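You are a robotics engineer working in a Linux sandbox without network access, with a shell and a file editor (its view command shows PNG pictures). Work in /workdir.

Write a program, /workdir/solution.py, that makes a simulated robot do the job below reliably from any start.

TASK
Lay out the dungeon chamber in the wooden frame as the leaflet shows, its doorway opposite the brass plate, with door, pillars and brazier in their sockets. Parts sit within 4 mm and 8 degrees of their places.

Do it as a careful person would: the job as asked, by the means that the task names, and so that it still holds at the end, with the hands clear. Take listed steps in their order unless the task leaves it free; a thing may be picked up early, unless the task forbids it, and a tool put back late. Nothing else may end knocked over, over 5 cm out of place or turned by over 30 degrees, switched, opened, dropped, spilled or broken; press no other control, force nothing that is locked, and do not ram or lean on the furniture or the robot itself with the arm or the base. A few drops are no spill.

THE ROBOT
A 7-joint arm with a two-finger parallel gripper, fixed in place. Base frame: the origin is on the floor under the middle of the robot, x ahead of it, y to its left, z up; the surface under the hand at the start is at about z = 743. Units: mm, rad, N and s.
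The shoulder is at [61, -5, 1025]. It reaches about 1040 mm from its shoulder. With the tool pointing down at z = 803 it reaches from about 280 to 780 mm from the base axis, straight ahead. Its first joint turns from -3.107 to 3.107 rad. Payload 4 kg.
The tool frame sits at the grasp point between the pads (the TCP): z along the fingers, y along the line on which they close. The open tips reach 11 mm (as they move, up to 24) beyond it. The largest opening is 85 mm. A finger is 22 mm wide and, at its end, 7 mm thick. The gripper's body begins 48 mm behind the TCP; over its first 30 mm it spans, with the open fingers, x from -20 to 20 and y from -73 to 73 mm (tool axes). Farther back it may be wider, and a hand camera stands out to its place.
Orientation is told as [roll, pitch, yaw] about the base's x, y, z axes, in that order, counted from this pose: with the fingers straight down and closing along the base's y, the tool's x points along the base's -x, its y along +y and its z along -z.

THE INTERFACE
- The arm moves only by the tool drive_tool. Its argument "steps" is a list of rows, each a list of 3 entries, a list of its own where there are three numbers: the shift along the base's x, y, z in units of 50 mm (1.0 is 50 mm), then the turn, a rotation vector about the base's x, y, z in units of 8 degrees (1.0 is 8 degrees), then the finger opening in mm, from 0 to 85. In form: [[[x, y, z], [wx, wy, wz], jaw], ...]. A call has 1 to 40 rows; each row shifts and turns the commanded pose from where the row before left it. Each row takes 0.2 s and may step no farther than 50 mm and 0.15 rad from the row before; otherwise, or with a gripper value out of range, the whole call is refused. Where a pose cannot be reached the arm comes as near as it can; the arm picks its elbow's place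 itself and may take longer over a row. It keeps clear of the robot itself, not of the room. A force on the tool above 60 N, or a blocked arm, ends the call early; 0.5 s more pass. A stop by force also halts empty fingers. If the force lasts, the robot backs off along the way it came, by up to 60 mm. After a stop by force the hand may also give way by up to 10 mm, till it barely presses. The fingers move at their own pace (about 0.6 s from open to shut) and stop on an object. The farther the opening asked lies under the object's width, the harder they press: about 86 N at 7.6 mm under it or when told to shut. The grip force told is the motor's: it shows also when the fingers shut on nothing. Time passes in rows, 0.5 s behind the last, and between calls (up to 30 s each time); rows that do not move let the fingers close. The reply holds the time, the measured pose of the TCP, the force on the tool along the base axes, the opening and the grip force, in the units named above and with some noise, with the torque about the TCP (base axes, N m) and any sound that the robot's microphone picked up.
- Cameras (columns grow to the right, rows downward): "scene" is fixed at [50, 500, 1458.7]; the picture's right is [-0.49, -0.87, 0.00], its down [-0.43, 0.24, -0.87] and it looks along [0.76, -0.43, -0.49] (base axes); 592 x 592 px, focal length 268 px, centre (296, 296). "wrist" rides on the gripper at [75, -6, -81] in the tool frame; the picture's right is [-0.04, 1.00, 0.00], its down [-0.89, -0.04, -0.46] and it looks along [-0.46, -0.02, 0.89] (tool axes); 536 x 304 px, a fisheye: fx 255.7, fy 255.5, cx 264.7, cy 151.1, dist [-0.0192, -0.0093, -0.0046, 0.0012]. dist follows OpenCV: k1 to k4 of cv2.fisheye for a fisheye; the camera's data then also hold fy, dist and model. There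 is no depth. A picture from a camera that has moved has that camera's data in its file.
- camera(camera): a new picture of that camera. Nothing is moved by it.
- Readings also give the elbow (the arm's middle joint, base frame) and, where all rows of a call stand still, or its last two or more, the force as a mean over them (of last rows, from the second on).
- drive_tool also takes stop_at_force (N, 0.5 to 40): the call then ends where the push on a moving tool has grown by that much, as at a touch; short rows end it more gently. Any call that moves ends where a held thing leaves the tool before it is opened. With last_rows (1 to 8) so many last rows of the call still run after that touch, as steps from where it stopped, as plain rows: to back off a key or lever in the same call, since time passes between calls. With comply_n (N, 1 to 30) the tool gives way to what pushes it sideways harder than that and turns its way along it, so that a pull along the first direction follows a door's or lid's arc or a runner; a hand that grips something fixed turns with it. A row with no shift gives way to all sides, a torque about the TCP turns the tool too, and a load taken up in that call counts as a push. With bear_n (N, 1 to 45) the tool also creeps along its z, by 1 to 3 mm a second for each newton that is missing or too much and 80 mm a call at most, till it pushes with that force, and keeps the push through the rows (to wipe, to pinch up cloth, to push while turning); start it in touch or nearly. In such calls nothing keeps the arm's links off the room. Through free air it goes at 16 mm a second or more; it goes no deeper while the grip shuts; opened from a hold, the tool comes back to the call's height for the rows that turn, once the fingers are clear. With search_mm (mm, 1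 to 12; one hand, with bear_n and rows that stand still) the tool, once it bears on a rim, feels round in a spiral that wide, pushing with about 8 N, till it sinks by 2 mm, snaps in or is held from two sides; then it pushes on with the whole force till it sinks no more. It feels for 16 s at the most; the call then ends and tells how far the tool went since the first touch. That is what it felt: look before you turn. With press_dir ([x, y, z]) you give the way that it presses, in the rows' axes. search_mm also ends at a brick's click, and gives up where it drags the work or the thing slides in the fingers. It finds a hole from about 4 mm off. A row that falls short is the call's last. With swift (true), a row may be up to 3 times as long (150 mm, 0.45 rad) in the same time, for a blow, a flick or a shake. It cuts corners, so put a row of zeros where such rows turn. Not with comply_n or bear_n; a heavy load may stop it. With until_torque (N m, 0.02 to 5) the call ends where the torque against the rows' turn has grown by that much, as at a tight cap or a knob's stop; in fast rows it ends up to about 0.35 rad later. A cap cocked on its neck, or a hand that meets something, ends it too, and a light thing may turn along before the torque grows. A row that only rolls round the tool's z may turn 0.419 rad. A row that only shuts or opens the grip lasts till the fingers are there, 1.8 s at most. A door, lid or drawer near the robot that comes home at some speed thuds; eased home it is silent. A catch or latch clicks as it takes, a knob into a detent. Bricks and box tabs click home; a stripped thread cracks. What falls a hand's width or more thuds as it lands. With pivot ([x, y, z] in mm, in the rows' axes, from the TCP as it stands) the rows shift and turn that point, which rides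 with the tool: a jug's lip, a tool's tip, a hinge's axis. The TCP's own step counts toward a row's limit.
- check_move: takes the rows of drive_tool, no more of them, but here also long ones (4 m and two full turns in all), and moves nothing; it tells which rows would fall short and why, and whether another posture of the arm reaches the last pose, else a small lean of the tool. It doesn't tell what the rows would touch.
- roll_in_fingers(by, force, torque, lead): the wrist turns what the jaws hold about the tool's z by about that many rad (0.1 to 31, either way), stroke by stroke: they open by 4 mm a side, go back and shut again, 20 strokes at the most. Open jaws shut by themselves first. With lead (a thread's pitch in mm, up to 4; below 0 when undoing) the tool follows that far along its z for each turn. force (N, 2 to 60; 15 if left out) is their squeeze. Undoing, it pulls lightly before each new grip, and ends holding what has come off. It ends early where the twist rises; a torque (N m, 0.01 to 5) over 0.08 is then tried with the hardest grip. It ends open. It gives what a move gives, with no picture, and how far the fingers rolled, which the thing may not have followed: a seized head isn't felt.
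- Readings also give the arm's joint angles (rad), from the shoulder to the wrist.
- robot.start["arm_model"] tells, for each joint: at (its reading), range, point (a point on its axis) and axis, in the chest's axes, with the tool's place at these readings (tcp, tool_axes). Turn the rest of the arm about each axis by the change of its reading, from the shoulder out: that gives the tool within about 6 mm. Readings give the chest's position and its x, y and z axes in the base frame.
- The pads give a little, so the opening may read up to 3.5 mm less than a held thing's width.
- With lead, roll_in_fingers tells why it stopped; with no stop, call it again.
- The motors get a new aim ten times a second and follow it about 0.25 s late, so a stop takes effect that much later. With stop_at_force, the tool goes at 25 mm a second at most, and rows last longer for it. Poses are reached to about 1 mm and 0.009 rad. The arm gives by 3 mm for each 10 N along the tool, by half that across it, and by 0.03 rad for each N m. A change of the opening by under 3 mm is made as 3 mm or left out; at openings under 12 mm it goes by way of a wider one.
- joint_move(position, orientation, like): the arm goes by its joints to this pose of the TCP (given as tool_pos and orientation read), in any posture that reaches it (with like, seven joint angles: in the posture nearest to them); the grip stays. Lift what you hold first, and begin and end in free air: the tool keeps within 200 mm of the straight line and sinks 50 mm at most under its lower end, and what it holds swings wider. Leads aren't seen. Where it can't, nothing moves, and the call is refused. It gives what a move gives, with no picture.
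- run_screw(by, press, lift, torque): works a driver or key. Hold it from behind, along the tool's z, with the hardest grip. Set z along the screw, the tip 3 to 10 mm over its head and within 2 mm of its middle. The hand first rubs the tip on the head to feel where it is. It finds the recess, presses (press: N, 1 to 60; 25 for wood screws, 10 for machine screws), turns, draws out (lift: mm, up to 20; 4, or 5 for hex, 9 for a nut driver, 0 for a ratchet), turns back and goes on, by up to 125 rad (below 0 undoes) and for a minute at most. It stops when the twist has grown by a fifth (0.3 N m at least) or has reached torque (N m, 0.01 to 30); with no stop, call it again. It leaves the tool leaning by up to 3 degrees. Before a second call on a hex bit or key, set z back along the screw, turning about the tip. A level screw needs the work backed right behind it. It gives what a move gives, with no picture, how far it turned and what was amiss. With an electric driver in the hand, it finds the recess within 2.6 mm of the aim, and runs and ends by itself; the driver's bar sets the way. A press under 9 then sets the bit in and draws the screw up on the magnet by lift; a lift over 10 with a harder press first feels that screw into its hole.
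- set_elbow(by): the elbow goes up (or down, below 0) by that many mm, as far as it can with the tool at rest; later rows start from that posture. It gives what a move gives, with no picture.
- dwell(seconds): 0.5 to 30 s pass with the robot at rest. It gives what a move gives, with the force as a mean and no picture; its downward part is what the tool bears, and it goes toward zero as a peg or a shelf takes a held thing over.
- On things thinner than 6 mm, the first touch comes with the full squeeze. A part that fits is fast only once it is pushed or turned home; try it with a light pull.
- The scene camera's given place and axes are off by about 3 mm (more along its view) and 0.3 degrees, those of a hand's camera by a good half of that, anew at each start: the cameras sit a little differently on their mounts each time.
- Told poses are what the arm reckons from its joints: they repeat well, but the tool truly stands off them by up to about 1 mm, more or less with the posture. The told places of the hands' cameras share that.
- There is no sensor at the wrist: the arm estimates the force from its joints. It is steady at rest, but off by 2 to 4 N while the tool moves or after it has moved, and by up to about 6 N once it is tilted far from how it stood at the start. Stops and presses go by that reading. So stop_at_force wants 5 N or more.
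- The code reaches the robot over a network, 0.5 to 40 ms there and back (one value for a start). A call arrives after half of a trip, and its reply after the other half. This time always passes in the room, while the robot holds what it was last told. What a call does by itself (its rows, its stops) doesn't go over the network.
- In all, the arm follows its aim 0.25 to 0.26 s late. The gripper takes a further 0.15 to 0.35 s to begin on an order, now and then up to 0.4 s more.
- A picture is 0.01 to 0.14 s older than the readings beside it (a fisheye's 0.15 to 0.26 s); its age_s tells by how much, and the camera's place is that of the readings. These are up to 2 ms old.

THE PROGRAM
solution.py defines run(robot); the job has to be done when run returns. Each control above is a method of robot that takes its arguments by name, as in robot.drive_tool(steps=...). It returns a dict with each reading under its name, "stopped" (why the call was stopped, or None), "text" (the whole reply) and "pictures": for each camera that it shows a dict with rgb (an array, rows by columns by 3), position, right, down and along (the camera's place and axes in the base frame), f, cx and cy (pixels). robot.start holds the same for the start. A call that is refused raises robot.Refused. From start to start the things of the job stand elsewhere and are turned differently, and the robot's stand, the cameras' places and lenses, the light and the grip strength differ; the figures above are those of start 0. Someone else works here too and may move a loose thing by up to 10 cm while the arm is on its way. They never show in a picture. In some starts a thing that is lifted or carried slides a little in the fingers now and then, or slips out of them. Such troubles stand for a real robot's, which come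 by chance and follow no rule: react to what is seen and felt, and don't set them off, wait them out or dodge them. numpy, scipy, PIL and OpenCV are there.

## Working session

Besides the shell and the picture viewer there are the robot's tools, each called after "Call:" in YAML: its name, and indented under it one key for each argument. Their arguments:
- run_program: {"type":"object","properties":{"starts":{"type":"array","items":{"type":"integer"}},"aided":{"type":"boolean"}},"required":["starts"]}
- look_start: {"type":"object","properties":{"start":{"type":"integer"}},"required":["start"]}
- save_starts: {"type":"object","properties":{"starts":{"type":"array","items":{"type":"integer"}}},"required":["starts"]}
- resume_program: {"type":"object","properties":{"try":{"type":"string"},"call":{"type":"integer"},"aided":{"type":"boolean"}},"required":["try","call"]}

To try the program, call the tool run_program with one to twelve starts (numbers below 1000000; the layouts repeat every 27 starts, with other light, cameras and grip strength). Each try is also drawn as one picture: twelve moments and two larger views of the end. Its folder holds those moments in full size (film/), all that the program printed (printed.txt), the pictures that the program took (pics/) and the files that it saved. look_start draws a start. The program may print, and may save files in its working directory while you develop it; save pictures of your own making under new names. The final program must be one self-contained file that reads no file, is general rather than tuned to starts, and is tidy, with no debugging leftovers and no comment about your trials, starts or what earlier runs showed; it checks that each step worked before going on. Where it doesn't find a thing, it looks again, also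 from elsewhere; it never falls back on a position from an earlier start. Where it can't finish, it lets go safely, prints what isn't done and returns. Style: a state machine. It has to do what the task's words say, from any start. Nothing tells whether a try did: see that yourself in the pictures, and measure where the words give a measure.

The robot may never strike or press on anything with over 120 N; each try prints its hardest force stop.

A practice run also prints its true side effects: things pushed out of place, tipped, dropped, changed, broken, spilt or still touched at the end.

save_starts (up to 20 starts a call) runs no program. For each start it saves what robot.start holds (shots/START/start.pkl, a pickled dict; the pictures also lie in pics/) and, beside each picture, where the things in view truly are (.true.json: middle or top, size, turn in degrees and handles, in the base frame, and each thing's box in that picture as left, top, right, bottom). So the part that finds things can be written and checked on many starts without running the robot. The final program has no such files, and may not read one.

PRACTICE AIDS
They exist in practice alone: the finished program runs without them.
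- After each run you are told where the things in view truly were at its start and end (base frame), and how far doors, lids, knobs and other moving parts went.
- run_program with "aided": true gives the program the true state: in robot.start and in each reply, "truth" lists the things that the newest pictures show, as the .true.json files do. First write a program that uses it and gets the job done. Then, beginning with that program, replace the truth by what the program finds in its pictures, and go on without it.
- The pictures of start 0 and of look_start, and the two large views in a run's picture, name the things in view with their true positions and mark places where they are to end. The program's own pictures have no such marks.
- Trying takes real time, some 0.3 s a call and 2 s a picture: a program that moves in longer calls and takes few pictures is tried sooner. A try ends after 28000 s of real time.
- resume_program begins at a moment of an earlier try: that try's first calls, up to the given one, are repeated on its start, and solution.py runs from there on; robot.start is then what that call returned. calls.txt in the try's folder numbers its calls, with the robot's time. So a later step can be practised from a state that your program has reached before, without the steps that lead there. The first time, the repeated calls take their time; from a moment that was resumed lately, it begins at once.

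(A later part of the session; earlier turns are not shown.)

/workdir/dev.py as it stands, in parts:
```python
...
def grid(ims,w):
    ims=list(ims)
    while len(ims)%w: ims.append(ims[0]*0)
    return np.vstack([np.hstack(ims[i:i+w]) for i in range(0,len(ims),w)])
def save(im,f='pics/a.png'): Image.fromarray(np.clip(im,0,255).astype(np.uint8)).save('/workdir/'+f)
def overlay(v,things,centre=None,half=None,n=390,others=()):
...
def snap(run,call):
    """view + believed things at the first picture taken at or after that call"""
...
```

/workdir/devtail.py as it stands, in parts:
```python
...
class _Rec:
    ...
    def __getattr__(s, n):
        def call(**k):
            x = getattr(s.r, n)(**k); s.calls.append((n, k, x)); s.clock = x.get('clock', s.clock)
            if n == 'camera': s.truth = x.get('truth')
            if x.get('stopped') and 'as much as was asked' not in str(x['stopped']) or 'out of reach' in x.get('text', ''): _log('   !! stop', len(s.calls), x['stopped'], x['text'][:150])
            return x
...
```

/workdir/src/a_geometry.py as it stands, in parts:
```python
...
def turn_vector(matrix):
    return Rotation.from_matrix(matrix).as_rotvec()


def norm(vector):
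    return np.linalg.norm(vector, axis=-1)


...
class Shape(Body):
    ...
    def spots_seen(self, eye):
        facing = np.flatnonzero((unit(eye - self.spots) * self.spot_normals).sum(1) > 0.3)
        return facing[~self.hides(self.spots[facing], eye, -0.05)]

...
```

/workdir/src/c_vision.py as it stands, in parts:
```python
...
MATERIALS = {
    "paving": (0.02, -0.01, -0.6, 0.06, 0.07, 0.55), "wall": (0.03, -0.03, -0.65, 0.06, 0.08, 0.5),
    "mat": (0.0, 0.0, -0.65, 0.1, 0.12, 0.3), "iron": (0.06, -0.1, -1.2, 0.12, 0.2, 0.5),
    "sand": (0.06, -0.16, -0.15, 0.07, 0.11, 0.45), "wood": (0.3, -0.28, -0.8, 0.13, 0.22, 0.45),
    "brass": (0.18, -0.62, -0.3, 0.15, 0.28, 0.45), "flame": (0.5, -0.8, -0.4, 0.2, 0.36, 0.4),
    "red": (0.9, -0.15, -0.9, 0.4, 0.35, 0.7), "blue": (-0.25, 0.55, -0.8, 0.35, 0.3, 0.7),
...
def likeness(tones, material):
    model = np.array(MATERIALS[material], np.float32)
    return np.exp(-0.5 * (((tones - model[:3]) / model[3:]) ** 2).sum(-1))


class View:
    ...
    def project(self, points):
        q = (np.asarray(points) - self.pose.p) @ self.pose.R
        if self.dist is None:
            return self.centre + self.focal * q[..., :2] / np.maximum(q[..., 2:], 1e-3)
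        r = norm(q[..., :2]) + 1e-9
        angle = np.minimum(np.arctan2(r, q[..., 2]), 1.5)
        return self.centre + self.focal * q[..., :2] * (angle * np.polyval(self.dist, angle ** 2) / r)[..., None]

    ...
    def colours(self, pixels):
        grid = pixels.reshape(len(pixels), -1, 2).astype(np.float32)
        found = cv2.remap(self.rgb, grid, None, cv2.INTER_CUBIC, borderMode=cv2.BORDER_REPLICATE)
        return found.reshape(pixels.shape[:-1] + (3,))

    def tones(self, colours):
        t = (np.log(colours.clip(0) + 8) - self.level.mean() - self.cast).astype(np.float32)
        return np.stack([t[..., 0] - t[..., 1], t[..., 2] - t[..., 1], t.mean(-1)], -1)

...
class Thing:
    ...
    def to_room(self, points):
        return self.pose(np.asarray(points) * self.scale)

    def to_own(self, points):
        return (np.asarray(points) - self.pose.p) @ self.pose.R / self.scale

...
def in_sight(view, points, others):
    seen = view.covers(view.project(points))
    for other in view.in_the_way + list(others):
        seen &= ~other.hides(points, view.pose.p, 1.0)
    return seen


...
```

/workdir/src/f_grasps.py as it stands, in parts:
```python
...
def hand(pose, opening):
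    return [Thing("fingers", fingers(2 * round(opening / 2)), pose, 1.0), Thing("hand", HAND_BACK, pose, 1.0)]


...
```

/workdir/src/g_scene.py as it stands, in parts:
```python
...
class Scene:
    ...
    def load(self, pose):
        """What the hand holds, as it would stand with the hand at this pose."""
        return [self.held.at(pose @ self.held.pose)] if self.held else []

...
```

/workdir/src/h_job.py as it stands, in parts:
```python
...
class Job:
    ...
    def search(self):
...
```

Call:
run_program:
  starts: [0,1,2,3,4,5]
  aided: true

```text
start 0: the program ran to its end; ended at 414 s after 263 calls; force stops 0; side effects: crypt brazier is still touched; picture: runs/013_start0/film.png
truly, at the start (base frame, mm): terrain frame middle [615.0, 48.0, 752.0], turned -89.0 degrees; red banner tile middle [476.0, 278.0, 764.0], turned -157.0 degrees; blue banner tile middle [551.0, -228.0, 764.0], turned -98.0 degrees; doorway tile middle [701.0, -165.0, 764.0], turned -77.0 degrees; dais tile middle [606.0, 390.0, 755.0], turned -28.0 degrees; well tile middle [588.0, -133.0, 764.0], turned -33.0 degrees; stair tile middle [747.0, 290.0, 764.0], turned -8.0 degrees; arched door middle [671.0, -271.0, 770.0], turned 22.0 degrees; stone pillar middle [699.0, -327.0, 769.0], turned -82.0 degrees; stone pillar middle [686.0, 346.0, 769.0], turned -110.0 degrees; brazier middle [665.0, 289.0, 764.0], turned -83.0 degrees
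truly, at the end (base frame, mm): terrain frame middle [615.0, 48.0, 752.0], turned -89.0 degrees; red banner tile middle [638.0, 118.0, 775.0], turned -89.0 degrees; blue banner tile middle [639.0, -22.0, 775.0], turned -90.0 degrees; doorway tile middle [662.0, 48.0, 775.0], turned -89.0 degrees; dais tile middle [615.0, 48.0, 766.0], turned 91.0 degrees; well tile middle [567.0, 94.0, 775.0], turned -89.0 degrees; stair tile middle [570.0, 1.0, 775.0], turned -90.0 degrees; arched door middle [675.0, 47.0, 785.0], turned 91.0 degrees; stone pillar middle [628.0, -10.0, 784.0], turned -180.0 degrees; stone pillar middle [627.0, 107.0, 784.0], turned -90.0 degrees; brazier middle [614.0, 48.0, 812.0], turned -80.0 degrees; leaflet middle [928.0, 151.0, 872.0], turned -95.0 degrees
Not in place: brazier
{'survey': 1, 'find_frame': 1, 'feel_mat': 1, 'find_parts': 1, 'next_step': 10, 'plan': 10, 'approach': 10, 'take': 10, 'carry': 10, 'aim': 31, 'insert': 21, 'let_go': 9, 'check': 9, 'give_up': 1}

start 1: the program ran to its end; ended at 397 s after 227 calls; force stops 0; side effects: none; picture: runs/013_start1/film.png
truly, at the start (base frame, mm): terrain frame middle [611.0, 159.0, 745.0], turned -80.0 degrees; red banner tile middle [741.0, 382.0, 759.0], turned -47.0 degrees; blue banner tile middle [446.0, 290.0, 759.0], turned 1.0 degrees; doorway tile middle [536.0, -43.0, 759.0], turned -7.0 degrees; dais tile middle [501.0, 487.0, 749.0], turned -19.0 degrees; well tile middle [525.0, -125.0, 759.0], turned -178.0 degrees; stair tile middle [684.0, -34.0, 759.0], turned -95.0 degrees; arched door middle [620.0, 437.0, 766.0], turned -95.0 degrees; stone pillar middle [656.0, -175.0, 765.0], turned -79.0 degrees; stone pillar middle [613.0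, -132.0, 765.0], turned -95.0 degrees; brazier middle [704.0, 536.0, 759.0], turned -87.0 degrees
truly, at the end (base frame, mm): terrain frame middle [611.0, 159.0, 745.0], turned -80.0 degrees; red banner tile middle [624.0, 242.0, 772.0], turned -80.0 degrees; blue banner tile middle [651.0, 85.0, 772.0], turned -80.0 degrees; doorway tile middle [664.0, 167.0, 772.0], turned -80.0 degrees; dais tile middle [612.0, 159.0, 762.0], turned 100.0 degrees; well tile middle [550.0, 203.0, 772.0], turned -80.0 degrees; stair tile middle [568.0, 99.0, 772.0], turned -80.0 degrees; arched door middle [678.0, 170.0, 783.0], turned -81.0 degrees; stone pillar middle [635.0, 95.0, 782.0], turned 11.0 degrees; stone pillar middle [613.0, 227.0, 782.0], turned 10.0 degrees; brazier middle [612.0, 159.0, 794.0], turned -81.0 degrees; leaflet middle [942.0, 129.0, 865.0], turned -90.0 degrees
The chamber is laid out.
{'survey': 1, 'find_frame': 1, 'feel_mat': 1, 'find_parts': 1, 'next_step': 12, 'plan': 11, 'approach': 11, 'take': 11, 'carry': 11, 'aim': 22, 'insert': 11, 'let_go': 11, 'check': 11, 'finish': 1}

start 2: the program ran to its end; ended at 394 s after 217 calls; force stops 0; side effects: none; picture: runs/013_start2/film.png
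truly, at the start (base frame, mm): terrain frame middle [636.0, -21.0, 747.0], turned -114.0 degrees; red banner tile middle [771.0, 139.0, 759.0], turned -81.0 degrees; blue banner tile middle [426.0, -259.0, 759.0], turned -139.0 degrees; doorway tile middle [530.0, 69.0, 759.0], turned 63.0 degrees; dais tile middle [658.0, 300.0, 750.0], turned 0.0 degrees; well tile middle [681.0, -271.0, 759.0], turned 59.0 degrees; stair tile middle [583.0, -266.0, 759.0], turned -35.0 degrees; arched door middle [764.0, 250.0, 765.0], turned -108.0 degrees; stone pillar middle [564.0, -341.0, 764.0], turned -84.0 degrees; stone pillar middle [606.0, 160.0, 764.0], turned -96.0 degrees; brazier middle [522.0, -326.0, 759.0], turned -124.0 degrees
truly, at the end (base frame, mm): terrain frame middle [637.0, -21.0, 747.0], turned -114.0 degrees; red banner tile middle [687.0, 34.0, 770.0], turned -114.0 degrees; blue banner tile middle [630.0, -95.0, 770.0], turned -114.0 degrees; doorway tile middle [680.0, -40.0, 770.0], turned -114.0 degrees; dais tile middle [637.0, -20.0, 761.0], turned 66.0 degrees; well tile middle [614.0, 42.0, 770.0], turned -114.0 degrees; stair tile middle [574.0, -44.0, 770.0], turned -114.0 degrees; arched door middle [692.0, -45.0, 780.0], turned -113.0 degrees; stone pillar middle [606.0, 160.0, 764.0], turned -96.0 degrees; brazier middle [522.0, -326.0, 759.0], turned -124.0 degrees
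Not in place: right pillar, brazier
{'survey': 1, 'find_frame': 1, 'feel_mat': 1, 'find_parts': 1, 'next_step': 9, 'plan': 15, 'approach': 10, 'take': 10, 'carry': 10, 'aim': 17, 'insert': 9, 'let_go': 8, 'check': 8, 'lost': 2, 'search': 4, 'give_up': 1}

start 3: the program ran to its end; ended at 417 s after 234 calls; force stops 0; side effects: none; picture: runs/013_start3/film.png
truly, at the start (base frame, mm): terrain frame middle [625.0, 39.0, 751.0], turned -105.0 degrees; red banner tile middle [507.0, 208.0, 764.0], turned -174.0 degrees; blue banner tile middle [586.0, -222.0, 764.0], turned -84.0 degrees; doorway tile middle [715.0, -273.0, 764.0], turned -84.0 degrees; dais tile middle [614.0, 295.0, 754.0], turned 2.0 degrees; well tile middle [557.0, -323.0, 764.0], turned 19.0 degrees; stair tile middle [794.0, 201.0, 764.0], turned 17.0 degrees; arched door middle [824.0, 277.0, 770.0], turned -127.0 degrees; stone pillar middle [660.0, -334.0, 769.0], turned -90.0 degrees; stone pillar middle [629.0, -391.0, 769.0], turned -91.0 degrees; brazier middle [673.0, 192.0, 764.0], turned -119.0 degrees
truly, at the end (base frame, mm): terrain frame middle [625.0, 39.0, 751.0], turned -105.0 degrees; red banner tile middle [669.0, 104.0, 776.0], turned -106.0 degrees; blue banner tile middle [630.0, -40.0, 776.0], turned -105.0 degrees; doorway tile middle [673.0, 25.0, 776.0], turned -105.0 degrees; dais tile middle [626.0, 38.0, 766.0], turned 74.0 degrees; well tile middle [590.0, 101.0, 776.0], turned -106.0 degrees; stair tile middle [565.0, 5.0, 776.0], turned -105.0 degrees; arched door middle [686.0, 21.0, 786.0], turned -105.0 degrees; stone pillar middle [621.0, -25.0, 785.0], turned -16.0 degrees; stone pillar middle [654.0, 96.0, 785.0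], turned -16.0 degrees; brazier middle [626.0, 38.0, 796.0], turned 164.0 degrees; leaflet middle [935.0, -121.0, 879.0], turned -90.0 degrees
The chamber is laid out.
{'survey': 1, 'find_frame': 1, 'feel_mat': 1, 'find_parts': 1, 'next_step': 11, 'plan': 13, 'approach': 11, 'take': 10, 'carry': 11, 'aim': 22, 'insert': 10, 'let_go': 10, 'check': 10, 'search_frame': 1, 'search': 2, 'finish': 1}

start 4: the program ran to its end; ended at 506 s after 299 calls; force stops 0; side effects: none; picture: runs/013_start4/film.png
truly, at the start (base frame, mm): terrain frame middle [638.0, -52.0, 750.0], turned -85.0 degrees; red banner tile middle [809.0, 176.0, 763.0], turned -112.0 degrees; blue banner tile middle [680.0, -262.0, 763.0], turned -1.0 degrees; doorway tile middle [420.0, -259.0, 763.0], turned 172.0 degrees; dais tile middle [626.0, 292.0, 754.0], turned 1.0 degrees; well tile middle [572.0, -252.0, 763.0], turned 28.0 degrees; stair tile middle [459.0, 203.0, 763.0], turned -93.0 degrees; arched door middle [573.0, -330.0, 770.0], turned -173.0 degrees; stone pillar middle [715.0, 290.0, 769.0], turned -99.0 degrees; stone pillar middle [660.0, -351.0, 769.0], turned -132.0 degrees; brazier middle [661.0, 134.0, 763.0], turned -138.0 degrees
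truly, at the end (base frame, mm): terrain frame middle [638.0, -52.0, 750.0], turned -85.0 degrees; red banner tile middle [657.0, 26.0, 775.0], turned -85.0 degrees; blue banner tile middle [670.0, -125.0, 775.0], turned -85.0 degrees; doorway tile middle [688.0, -48.0, 775.0], turned -85.0 degrees; dais tile middle [639.0, -52.0, 766.0], turned -85.0 degrees; well tile middle [584.0, -6.0, 775.0], turned -85.0 degrees; stair tile middle [592.0, -106.0, 775.0], turned -85.0 degrees; arched door middle [703.0, -46.0, 786.0], turned 95.0 degrees; stone pillar middle [656.0, -113.0, 785.0], turned -175.0 degrees; stone pillar middle [645.0, 13.0, 785.0], turned -174.0 degrees; brazier middle [661.0, 134.0, 763.0], turned -138.0 degrees; leaflet middle [898.0, -139.0, 866.0], turned -83.0 degrees
Not in place: brazier
{'survey': 1, 'find_frame': 1, 'feel_mat': 1, 'find_parts': 1, 'next_step': 10, 'plan': 31, 'approach': 29, 'take': 29, 'carry': 10, 'aim': 18, 'insert': 9, 'let_go': 9, 'check': 9, 'lost': 1, 'search': 1, 'give_up': 1}

start 5: the program ran to its end; ended at 370 s after 209 calls; force stops 0; side effects: none; picture: runs/013_start5/film.png
truly, at the start (base frame, mm): terrain frame middle [640.0, 82.0, 742.0], turned -75.0 degrees; red banner tile middle [790.0, 251.0, 756.0], turned -84.0 degrees; blue banner tile middle [469.0, -192.0, 756.0], turned -91.0 degrees; doorway tile middle [701.0, -147.0, 756.0], turned -120.0 degrees; dais tile middle [546.0, 498.0, 746.0], turned -32.0 degrees; well tile middle [472.0, 251.0, 756.0], turned 110.0 degrees; stair tile middle [568.0, -104.0, 756.0], turned 149.0 degrees; arched door middle [698.0, 429.0, 763.0], turned -100.0 degrees; stone pillar middle [740.0, -243.0, 762.0], turned -68.0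 degrees; stone pillar middle [650.0, 324.0, 762.0], turned -74.0 degrees; brazier middle [667.0, -251.0, 756.0], turned -114.0 degrees
truly, at the end (base frame, mm): terrain frame middle [640.0, 82.0, 742.0], turned -75.0 degrees; red banner tile middle [645.0, 165.0, 768.0], turned -75.0 degrees; blue banner tile middle [686.0, 13.0, 768.0], turned -74.0 degrees; doorway tile middle [691.0, 96.0, 768.0], turned -75.0 degrees; dais tile middle [641.0, 82.0, 759.0], turned -74.0 degrees; well tile middle [575.0, 119.0, 768.0], turned -75.0 degrees; stair tile middle [604.0, 19.0, 768.0], turned -74.0 degrees; arched door middle [705.0, 100.0, 779.0], turned 105.0 degrees; stone pillar middle [670.0, 22.0, 778.0], turned -164.0 degrees; stone pillar middle [636.0, 149.0, 778.0], turned -165.0 degrees; brazier middle [641.0, 82.0, 790.0], turned -72.0 degrees; leaflet middle [936.0, -29.0, 873.0], turned -82.0 degrees
The chamber is laid out.
{'survey': 1, 'find_frame': 1, 'feel_mat': 1, 'find_parts': 1, 'next_step': 11, 'plan': 10, 'approach': 10, 'take': 10, 'carry': 10, 'aim': 20, 'insert': 10, 'let_go': 10, 'check': 10, 'finish': 1}
```

View /workdir/runs/013_start5/film.png

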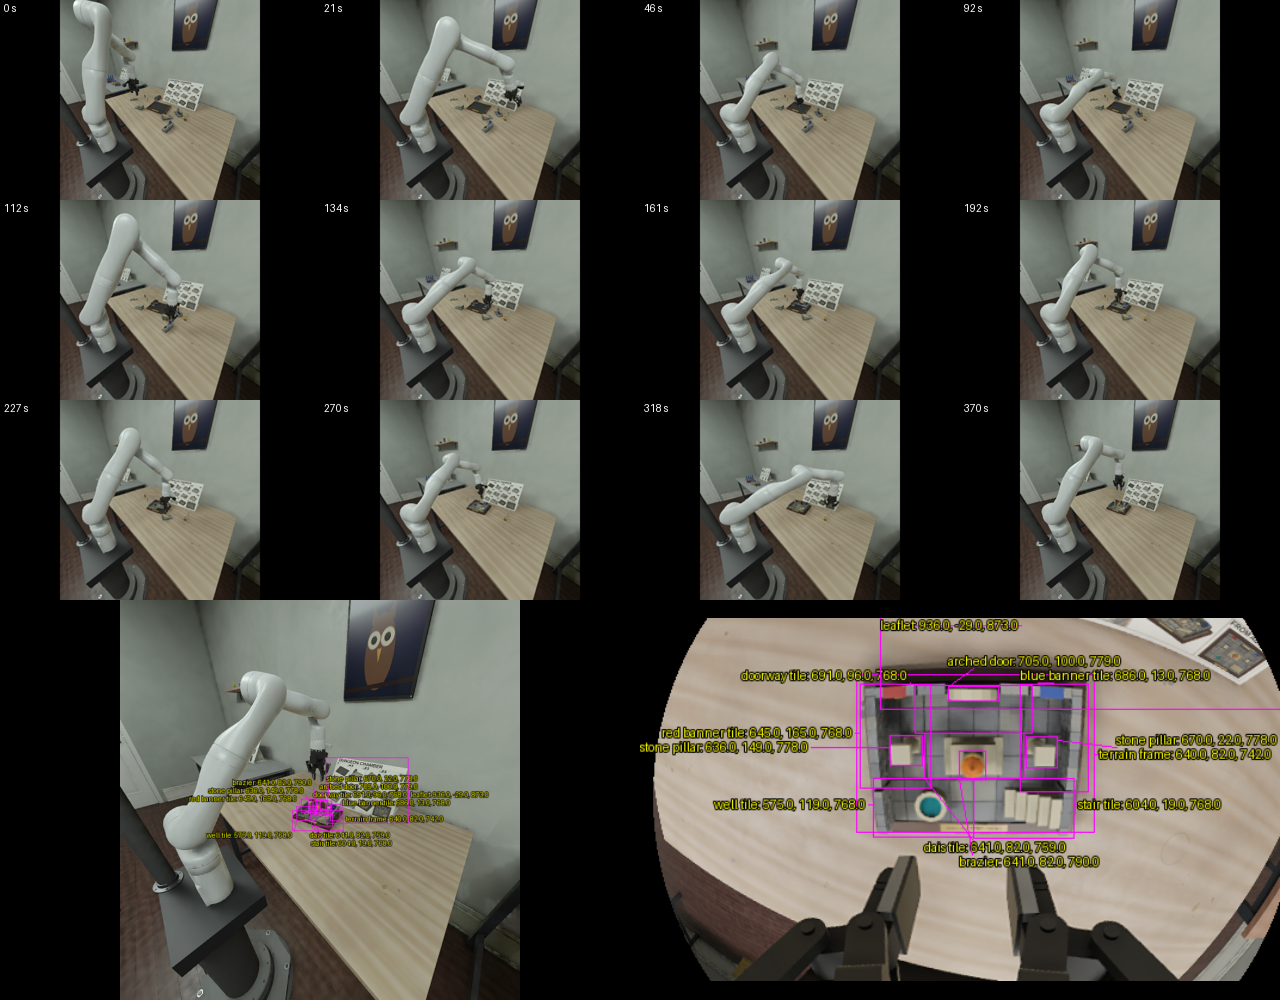

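```bash
cd /workdir; git init -q 2>/dev/null; printf 'runs\nshots\n*.pkl\n__pycache__\n' > .gitignore; git add -A >/dev/null 2>&1; git commit -qm wip 2>&1 | tail -1; grep -A36 "^PLAN .brazier" runs/013_start0/trace.txt | cut -c1-140; echo; grep -B7 -A7 "^LOST" runs/013_start2/trace.txt | cut -c1-200; echo; grep -B3 -A4 "^SEARCH" runs/013_start3/trace.txt | cut -c1-140;  echo; grep -B7 -A14 "^LOST" runs/013_start4/trace.txt | cut -c1-140; grep "False q" runs/013_start4/trace.txt | cut -c1-40 | sort | uniq -c
```

```text
bash: line 109: git: command not found
PLAN [brazier] call 189 t 322 cpu 42
     cost 0.0 width 21.5 hold [ 0.  -0.  33.6] stopover None q [-0.4  1.1  0.   0.8 -0.   1.2 -0.4] tilt 0
APPROACH [brazier] call 189 t 322 cpu 42
     see brazier True q0.76 d [-0.7  0.2  0. ] [ 0.  -0.  -1.7] err [-0.7  0.6 -0.1] yaw -0.2 tilt 0/0
TAKE [brazier] call 192 t 327 cpu 43
     move 6.0 True  off [ 0.  -0.4 -0.5] F [-0.5  2.   2.4]
     see brazier True q0.68 d [-0.1  1.2 -0.2] [-0.  0. -1.] err [-0.7 -0.6  0.2] yaw 0.8 tilt 0/0
     jaw 14.5 -> 20.9 49.0
CARRY [brazier] call 195 t 333 cpu 43
AIM [brazier] call 197 t 337 cpu 43
     held q0.72/0.72 d [ 0.6 -0.1  0.8] [0.1 0.3 0.1] err [-0.1  0.2  0.8] yaw -0.7 tilt 0/0
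     see frame True q0.67 d [-0.8  1.2  0.8] [-0.  -0.1 -0.2] err [-0.4 -0.6  0.3] yaw -0.7 tilt 0/0
     see dais tile True q0.78 d [-0.2 -0.6  0.1] [-0.   0.   0.4] err [-0.1 -0.8  0.4] yaw 0.1 tilt 0/0
     move 6.0 True  off [ 0.4  0.7 -0.2] F [0.5 2.5 3. ]
AIM [brazier] call 199 t 340 cpu 43
     held q0.48/0.48 d [-0.5 -0.  -0.7] [ 0.2  0.5 -0.6] err [0.  0.  0.6] yaw -14.1 tilt 1/0
     see frame True q0.70 d [-0.3 -0.7 -0.8] [ 0.1  0.1 -0.1] err [-0.7  0.   1. ] yaw -0.6 tilt 0/0
     see dais tile True q0.83 d [-0.2 -0.1  0.1] [-0.  -0.   0.2] err [-0.6  0.   1.1] yaw -0.0 tilt 0/0
INSERT [brazier] call 200 t 340 cpu 44
     move 6.0 True  off [-0.1 -0.2 -0.3] F [-1.9  2.4  1.9]
     move 12.0 True  off [0.3 0.1 2.4] F [-2.6  0.7  5.4]
     move 6.0 False stopped off [0.4 0.2 2.3] F [-3.8  0.5  8.7]
     move 12.0 False stopped off [ 0.4  0.3 16.4] F [-2.8  2.5  2.7]
     height 17.8 joints [ 0.1  0.8  0.   1.4 -0.   1.  -0.1]
AIM [brazier] call 205 t 347 cpu 44
     held q0.50/0.50 d [ 0.1  0.1 -0.1] [ 0.1 -0.5 -0.3] err [-0.7 -0.1  0.7] yaw -13.8 tilt 1/1
     see frame True q0.72 d [0.2 0.  0.1] [ 0. -0. -0.] err [-0.5  0.   0.9] yaw -0.6 tilt 0/0
     see dais tile True q0.83 d [ 0.  -0.1  0.1] [-0.  -0.  -0.1] err [-0.4  0.1  0.9] yaw -0.9 tilt 0/0
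INSERT [brazier] call 206 t 347 cpu 44
     move 6.0 True  off [ 0.  -0.3 -0.5] F [-1.8  1.   2.8]
     move 12.0 True  off [-0.2 -0.1  2.7] F [-1.6 -0.5  6.6]
     move 6.0 False stopped off [0.  0.1 2.7] F [-1.1 -0.4  2.8]
     move 12.0 False stopped off [ 0.3  0.2 16.7] F [-1.3 -0.1  3.9]
     height 17.7 joints [ 0.1  0.8  0.   1.4 -0.   1.  -0.1]
AIM [brazier] call 211 t 354 cpu 44
     held q0.53/0.53 d [ 0.2 -0.1 -0.3] [ 0.1  0.2 -0.4] err [0.4 0.1 1.6] yaw -13.3 tilt 0/0
     see frame True q0.71 d [0.1 0.  0.2] [0.  0.1 0. ] err [-0.4 -0.   0.7] yaw -0.6 tilt 1/0

tool_pos: [657.8, 298.8, 833.0]
orientation: [0.0, 0.003, -3.138]
force: [-0.1, -1.5, 1.6]
moment: [0.12, 0.0, 0.07]
width: 19.1
grip_for
     move  False stopped off [  0.6  -0.3 -27.1] F [-0.1 -1.5  1.6]
LOST [dais tile] call 88 t 176 cpu 35
PLAN [dais tile] call 88 t 176 cpu 35
SEARCH [dais tile] call 88 t 176 cpu 35
     see dais tile True q0.64  err [-1.   0.1 -1. ] yaw 0.1 tilt 0/0
PLAN [dais tile] call 95 t 190 cpu 37
     cost 0.0 width 28.2 hold [-0.  0. 37.] stopover None q [-0.5  1.1  0.   0.9 -0.   1.2 -0.4] tilt 0
APPROACH [dais tile] call 95 t 190 cpu 37
     see dais tile True q0.79 d [-0.3  0.6 -0.4] [-0.   0.  -0.2] err [-1.3 -0.5 -0.6] yaw 0.2 tilt 0/0
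--
tool_pos: [598.4, -277.2, 835.0]
orientation: [-0.002, 0.006, 2.538]
force: [0.5, -1.1, -1.0]
moment: [0.08, -0.06, -0.06]
width: 23.1
gr
     move  False stopped off [ -0.3  -0.3 -24.5] F [ 0.5 -1.1 -1. ]
LOST [stair tile] call 137 t 264 cpu 39
PLAN [stair tile] call 137 t 264 cpu 39
SEARCH [stair tile] call 137 t 264 cpu 39
     see stair tile True q0.69  err [-0.4 -0.1 -0.7] yaw -0.4 tilt 0/0
PLAN [stair tile] call 144 t 279 cpu 41
     cost 0.0 width 30.3 hold [18.9  0.  35.9] stopover None q [ 0.5  1.   0.   1.2 -0.   1.  -0.1] tilt 0
APPROACH [stair tile] call 144 t 279 cpu 41
     see stair tile True q0.68 d [-0.3 -0.2 -0.3] [ 0. -0.  0.] err [-0.5  0.2 -0.4] yaw -0.5 tilt 0/0

AIM [stair tile] call 127 t 238 cpu 38
     held q0.69/0.70 d [-0.2  0.2  0.6] [-0.   0.2 -0. ] err [0.6 1.8 1.9] yaw 0.5 tilt 0/0
     see frame False q0.26 d [0. 0. 0.] [0. 0. 0.] err [-0.5 -2.1  1.3] yaw -0.4 tilt 1/0
SEARCH_FRAME [stair tile] call 128 t 238 cpu 38
     held q0.68/0.68 d [-0.5 -0.4  0.1] [ 0.  -0.   0.1] err [0.4 2.  1.6] yaw 0.4 tilt 9/9
     held q0.70/0.70 d [ 0.3  0.1 -0.1] [-0.  -0.2 -0. ] err [-1.4 -0.   2. ] yaw 0.6 tilt 9/9
     held q0.77/0.77 d [-0.1 -0.2 -0.3] [-0.1  0.1 -0. ] err [ 1.  -0.8  2.2] yaw -0.4 tilt 9/9
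     see frame True q0.64 d [1.4 1.3 3. ] [-0.1  0.2  0.1] err [-0.3  0.  -1.6] yaw -0.5 tilt 1/0
--
     see stair tile True q0.73 d [-0.2 -0.2 -0.4] [-0.5  0.3 -0.2] err [0.1 1.6 0.2] yaw -0.4 tilt 1/0
NEXT_STEP [stair tile] call 145 t 274 cpu 45
PLAN [door] call 145 t 274 cpu 45
SEARCH [door] call 145 t 274 cpu 45
     see door True q0.50  err [ 0.3  2.  -0. ] yaw -0.3 tilt 0/0
PLAN [door] call 153 t 288 cpu 46
     cost 8.6 width 9.8 hold [-1.6  0.  48.4] stopover None q [-0.3  1.3  0.   0.4 -0.3  1.1  0.7] tilt 0
APPROACH [door] call 153 t 288 cpu 46
--
     see left pillar True q0.76 d [ 0.1 -0.3  0.2] [-0.2 -0.1 -0.3] err [-0.1 -0.2  1.5] yaw 1.0 tilt 0/0
NEXT_STEP [left pillar] call 190 t 345 cpu 48
PLAN [right pillar] call 190 t 345 cpu 48
SEARCH [right pillar] call 190 t 345 cpu 48
     see right pillar True q0.50  err [ 0.5  0.9 -0.4] yaw 0.6 tilt 0/0
PLAN [right pillar] call 197 t 359 cpu 49
     cost 0.0 width 17.9 hold [ 0.  -0.  57.5] stopover None q [ 0.5  1.2  0.   0.7 -0.   1.3  0.5] tilt 0
APPROACH [right pillar] call 197 t 359 cpu 49

tool_pos: [533.9, 11.0, 867.6]
orientation: [-0.004, 0.007, -1.538]
force: [0.0, 0.0, -1.7]
moment: [0.12, -0.02, -0.29]
width: 26.0
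grip
     move  False stopped off [-61.3 138.2   0.2] F [ 0.   0.  -1.7]
LOST [stair tile] call 125 t 244 cpu 38
PLAN [stair tile] call 125 t 244 cpu 38
SEARCH [stair tile] call 125 t 244 cpu 38
     see stair tile True q0.73  err [-1.   1.6 -1.2] yaw -0.0 tilt 0/0
PLAN [stair tile] call 132 t 257 cpu 39
     cost 2.3 width 32.5 hold [20.3  0.  41. ] stopover None q [-0.2  0.7  0.   1.8  0.   0.6  0.9] tilt 0
APPROACH [stair tile] call 132 t 257 cpu 39
     see stair tile True q0.82 d [-0.2  1.  -0.4] [ 0.  -0.   0.1] err [-0.2  0.9 -0.8] yaw -0.1 tilt 0/0
TAKE [stair tile] call 134 t 264 cpu 40
     move 6.0 True  off [-0.7  0.2 -0. ] F [ 0.9  0.7 -1.1]
     see stair tile True q0.89 d [ 0.   0.2 -1.1] [-0.  -0.1 -0.1] err [0.  0.9 0.3] yaw 0.0 tilt 0/0
     jaw 25.5 -> 31.9 76.5
CARRY [stair tile] call 137 t 271 cpu 40
AIM [stair tile] call 139 t 275 cpu 40
     held q0.84/0.84 d [0.1 0.1 0.1] [-0.2 -1.  -0.2] err [-0.3  1.  -0.1] yaw 0.8 tilt 1/0
      2      see brazier False q0.18 d [0. 0. 0.
      2      see brazier False q0.19 d [0. 0. 0.
      5      see brazier False q0.20 d [0. 0. 0.
      1      see brazier False q0.21 d [0. 0. 0.
      2      see brazier False q0.22 d [0. 0. 0.
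      1      see brazier False q0.24 d [0. 0. 0.
      1      see brazier False q0.25 d [0. 0. 0.
      1      see door False q0.27 d [0. 0. 0.] [
      2      see door False q0.28 d [0. 0. 0.] [
      2      see door False q0.30 d [0. 0. 0.] [
```

```bash
cd /workdir && mkdir -p bak && cp -r src bak/src_013 && sed -i "s/x\['stopped'\], x\['text'\]\[:150\])/x['stopped'], 'OUT OF REACH' * ('out of reach' in x['text']))/" devtail.py; grep -h '!!' runs/013*/trace.txt | cut -c1-200; for s in 0 1 2 3 4 5; do grep -A10 FIND_PARTS runs/013_start$s/trace.txt | grep -o "q0...." | tr -d '\n'; echo; done; python3 - <<'E'
from dev import *
import re
def calls(run,pat): return [int(re.search(r'call (\d+)',l).group(1)) for l in open(f'runs/{run}/trace.txt') if l.startswith(pat)]
ims=[];b=[]
v=snap('013_start4',calls('013_start4','TAKE [brazier')[0]); ims.append(v.rgb); t=v.things['brazier']; b.append(overlay(v,[t],n=357))
def col(v,t):
    i=t.shape.spots_seen(t.to_own(v.pose.p)); i=i[in_sight(v,t.to_room(t.shape.spots[i]),[])]
    for m in set(t.shape.spot_materials[i]):
        x=v.tones(v.colours(v.project(t.to_room(t.shape.spots[i[t.shape.spot_materials[i]==m]])))); print(m,len(x),np.median(x,0).round(2),likeness(x,m).mean().round(2))
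col(v,t)
v=snap('013_start4',calls('013_start4','TAKE [door]')[0]); col(v,v.things['door'])
v=snap('013_start3',127); ims.append(v.rgb); b.append(overlay(v,[v.things[n] for n in ['frame']+v.snap['seated']],n=357))
for c in (197,199): v=snap('013_start0',c); ims.append(v.rgb)
b.append(overlay(v,[],centre=v.hand([0,0,15]),half=35,n=357))
save(np.vstack([grid(ims,2)[:,:1071],np.hstack(b)]))
E
```

```text
   !! stop 88 stopped in row 5: the held thing left the tool; the commanded pose is now the measured one clock: 175.7
   !! stop 137 stopped in row 5: the held thing left the tool; the commanded pose is now the measured one clock: 263.8
   !! stop 125 stopped in row 6: the held thing left the tool; the commanded pose is now the measured one clock: 244.4
q0.61 q0.63 q0.58 q0.67 q0.63 q0.68 q0.61 q0.56 q0.60 q0.59 
q0.56 q0.63 q0.66 q0.61 q0.74 q0.64 q0.48 q0.42 q0.55 q0.55 
q0.70 q0.58 q0.64 q0.58 q0.65 q0.69 q0.46 q0.42 q0.51 q0.40 
q0.47 q0.54 q0.47 q0.48 q0.42 q0.44 q0.39 q0.56 q0.48 q0.41 
q0.56 q0.67 q0.64 q0.59 q0.66 q0.59 q0.51 q0.62 q0.61 q0.43 
q0.71 q0.70 q0.62 q0.73 q0.75 q0.77 q0.49 q0.50 q0.57 q0.50 
iron 3 [ 0.21 -0.22 -1.51] 0.3
brass 5 [ 0.32 -0.94 -0.96] 0.12
flame 9 [ 0.86 -0.93 -1.3 ] 0.02
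sand 14 [ 0.18 -0.37 -0.64] 0.17
```

View /workdir/pics/a.png

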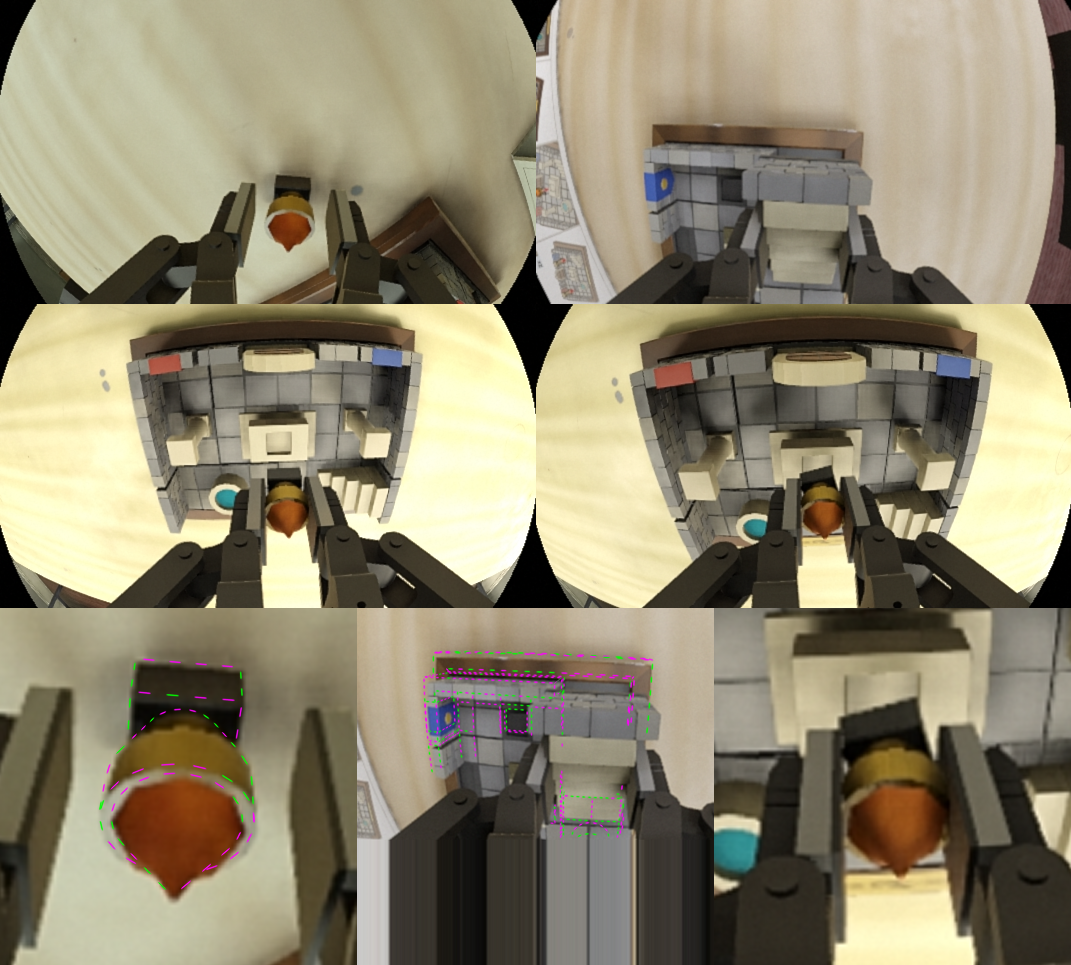

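```bash
cd /workdir && cat >> dev.py <<'E'
import re
def calls(run,pat): return [(int(re.search(r'call (\d+)',l).group(1)),re.search(r'\[(.*?)\]',l).group(1)) for l in open(f'/workdir/runs/{run}/trace.txt') if re.match(pat,l)]
def runs(*ns): return [p.split('/')[-2] for n in ns for p in sorted(glob.glob('/workdir/runs/%03d_start*/snaps.pkl'%n))]
E
cat > colstat.py <<'E'
from dev import *
np.set_printoptions(precision=2,suppress=True,linewidth=200)
D={}
for run in runs(*map(int,sys.argv[1:])):
    v=snap(run,30); st=pickle.load(open(f'runs/{run}/rec.pkl','rb'))[0]
    if 'truth' in st: print(run,'scale',round(v.snap['scale'],3),[round(a/b/v.snap['scale'],3) for a,b in zip(st['truth'][0]['size'],(232.8,182.8))],'table',round(v.snap['table']-st['truth'][0]['foot_top_z'][0],1),'mount',v.snap['mount'][1],1000*turn_vector(v.snap['mount'][0]),'grain',v.grain.round(2))
    T=v.things
    jobs=[(c,[n]) for c,n in dict((n+k,(c,n)) for k in('TAKE','APPROACH','CHECK') for c,n in calls(run,k)).values()]+[(c,None) for c in range(2,20,2)]
    for c,ns in jobs:
        v=snap(run,c); TT=v.things if ns else T
        for n in ns or TT:
            if n not in TT or n=='leaflet': continue
            t=TT[n]
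            if norm(t.middle-v.pose.p)>430: continue
            i=t.shape.spots_seen(t.to_own(v.pose.p)); i=i[in_sight(v,t.to_room(t.shape.spots[i]),[o for o in TT.values() if o is not t])]
            for m in set(t.shape.spot_materials[i]):
                c_=v.colours(v.project(t.to_room(t.shape.spots[i[t.shape.spot_materials[i]==m]]))); x=np.c_[v.tones(c_),np.log(c_.clip(0)+8).mean(1)]
                D.setdefault(str(m),[]).append(x[np.random.randint(len(x),size=6)])
pickle.dump(D,open('col.pkl','wb'))
for m,x in D.items():
    x=np.vstack(x); lo,hi=np.percentile(x,[7,93],axis=0); print(m,len(x),np.median(x,0),'sd',(hi-lo)/3,'corr',np.corrcoef(x.T)[[0,0,1,0,1],[1,2,2,3,3]],MATERIALS[m])
E
python3 colstat.py 13
```

```text
013_start0 scale 0.939 [np.float64(0.993), np.float64(0.991)] table -0.2 mount [ 0.07 -1.34 -0.18] [ 1.53 -0.42 -0.2 ] grain 0.08
013_start1 scale 1.051 [np.float64(1.005), np.float64(1.004)] table -0.3 mount [1.97 0.24 0.04] [-1.49  2.52  0.1 ] grain 0.12
013_start2 scale 0.946 [np.float64(0.99), np.float64(0.989)] table -1.0 mount [1.33 0.28 0.05] [-0.69  1.77  0.14] grain 0.12
013_start3 scale 1.01 [np.float64(0.983), np.float64(0.981)] table -0.4 mount [ 0.36  0.05 -0.04] [ 0.42 -0.37 -0.31] grain 0.09
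013_start4 scale 1.017 [np.float64(0.988), np.float64(0.99)] table -1.6 mount [-0.03 -0.71 -0.07] [ 1.88  0.05 -0.04] grain 0.08
013_start5 scale 1.047 [np.float64(0.997), np.float64(0.998)] table -0.1 mount [1.55 0.34 0.07] [-0.55  2.36  0.29] grain 0.09
red 222 [ 0.83 -0.15 -0.78  4.4 ] sd [0.24 0.12 0.28 0.32] corr [-0.23 -0.56  0.35 -0.66  0.38] (0.9, -0.15, -0.9, 0.4, 0.35, 0.7)
wall 1338 [ 0.03 -0.04 -0.59  4.67] sd [0.03 0.07 0.37 0.36] corr [-0.55 -0.44  0.61 -0.43  0.63] (0.03, -0.03, -0.65, 0.06, 0.08, 0.5)
paving 1638 [ 0.02 -0.01 -0.45  4.82] sd [0.03 0.07 0.39 0.38] corr [-0.82 -0.56  0.59 -0.55  0.58] (0.02, -0.01, -0.6, 0.06, 0.07, 0.55)
blue 228 [-0.2   0.46 -0.49  4.76] sd [0.06 0.08 0.2  0.2 ] corr [-0.86  0.23 -0.43  0.23 -0.45] (-0.25, 0.55, -0.8, 0.35, 0.3, 0.7)
sand 1404 [ 0.05 -0.15 -0.22  5.05] sd [0.03 0.08 0.31 0.3 ] corr [-0.65 -0.41  0.71 -0.41  0.73] (0.06, -0.16, -0.15, 0.07, 0.11, 0.45)
water 252 [-0.93  0.08 -0.76  4.5 ] sd [0.42 0.05 0.38 0.4 ] corr [-0.58  0.65 -0.01  0.66  0.04] (-0.85, 0.05, -0.65, 0.45, 0.2, 0.5)
brass 336 [ 0.13 -0.41 -0.29  5.03] sd [0.07 0.23 0.35 0.34] corr [-0.86  0.06  0.    0.04  0.  ] (0.18, -0.62, -0.3, 0.15, 0.28, 0.45)
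iron 156 [ 0.11 -0.19 -1.38  3.82] sd [0.05 0.08 0.52 0.56] corr [-0.17 -0.32 -0.01 -0.37 -0.02] (0.06, -0.1, -1.2, 0.12, 0.2, 0.5)
flame 192 [ 0.48 -0.78 -0.65  4.62] sd [0.19 0.26 0.37 0.38] corr [-0.68  0.46 -0.48  0.43 -0.51] (0.5, -0.8, -0.4, 0.2, 0.36, 0.4)
mat 204 [ 0.    0.   -0.56  4.72] sd [0.01 0.01 0.16 0.14] corr [-0.37 -0.25  0.05 -0.24  0.24] (0.0, 0.0, -0.65, 0.1, 0.12, 0.3)
wood 240 [ 0.25 -0.22 -0.65  4.61] sd [0.08 0.11 0.29 0.27] corr [-0.83 -0.8   0.76 -0.83  0.75] (0.3, -0.28, -0.8, 0.13, 0.22, 0.45)
```

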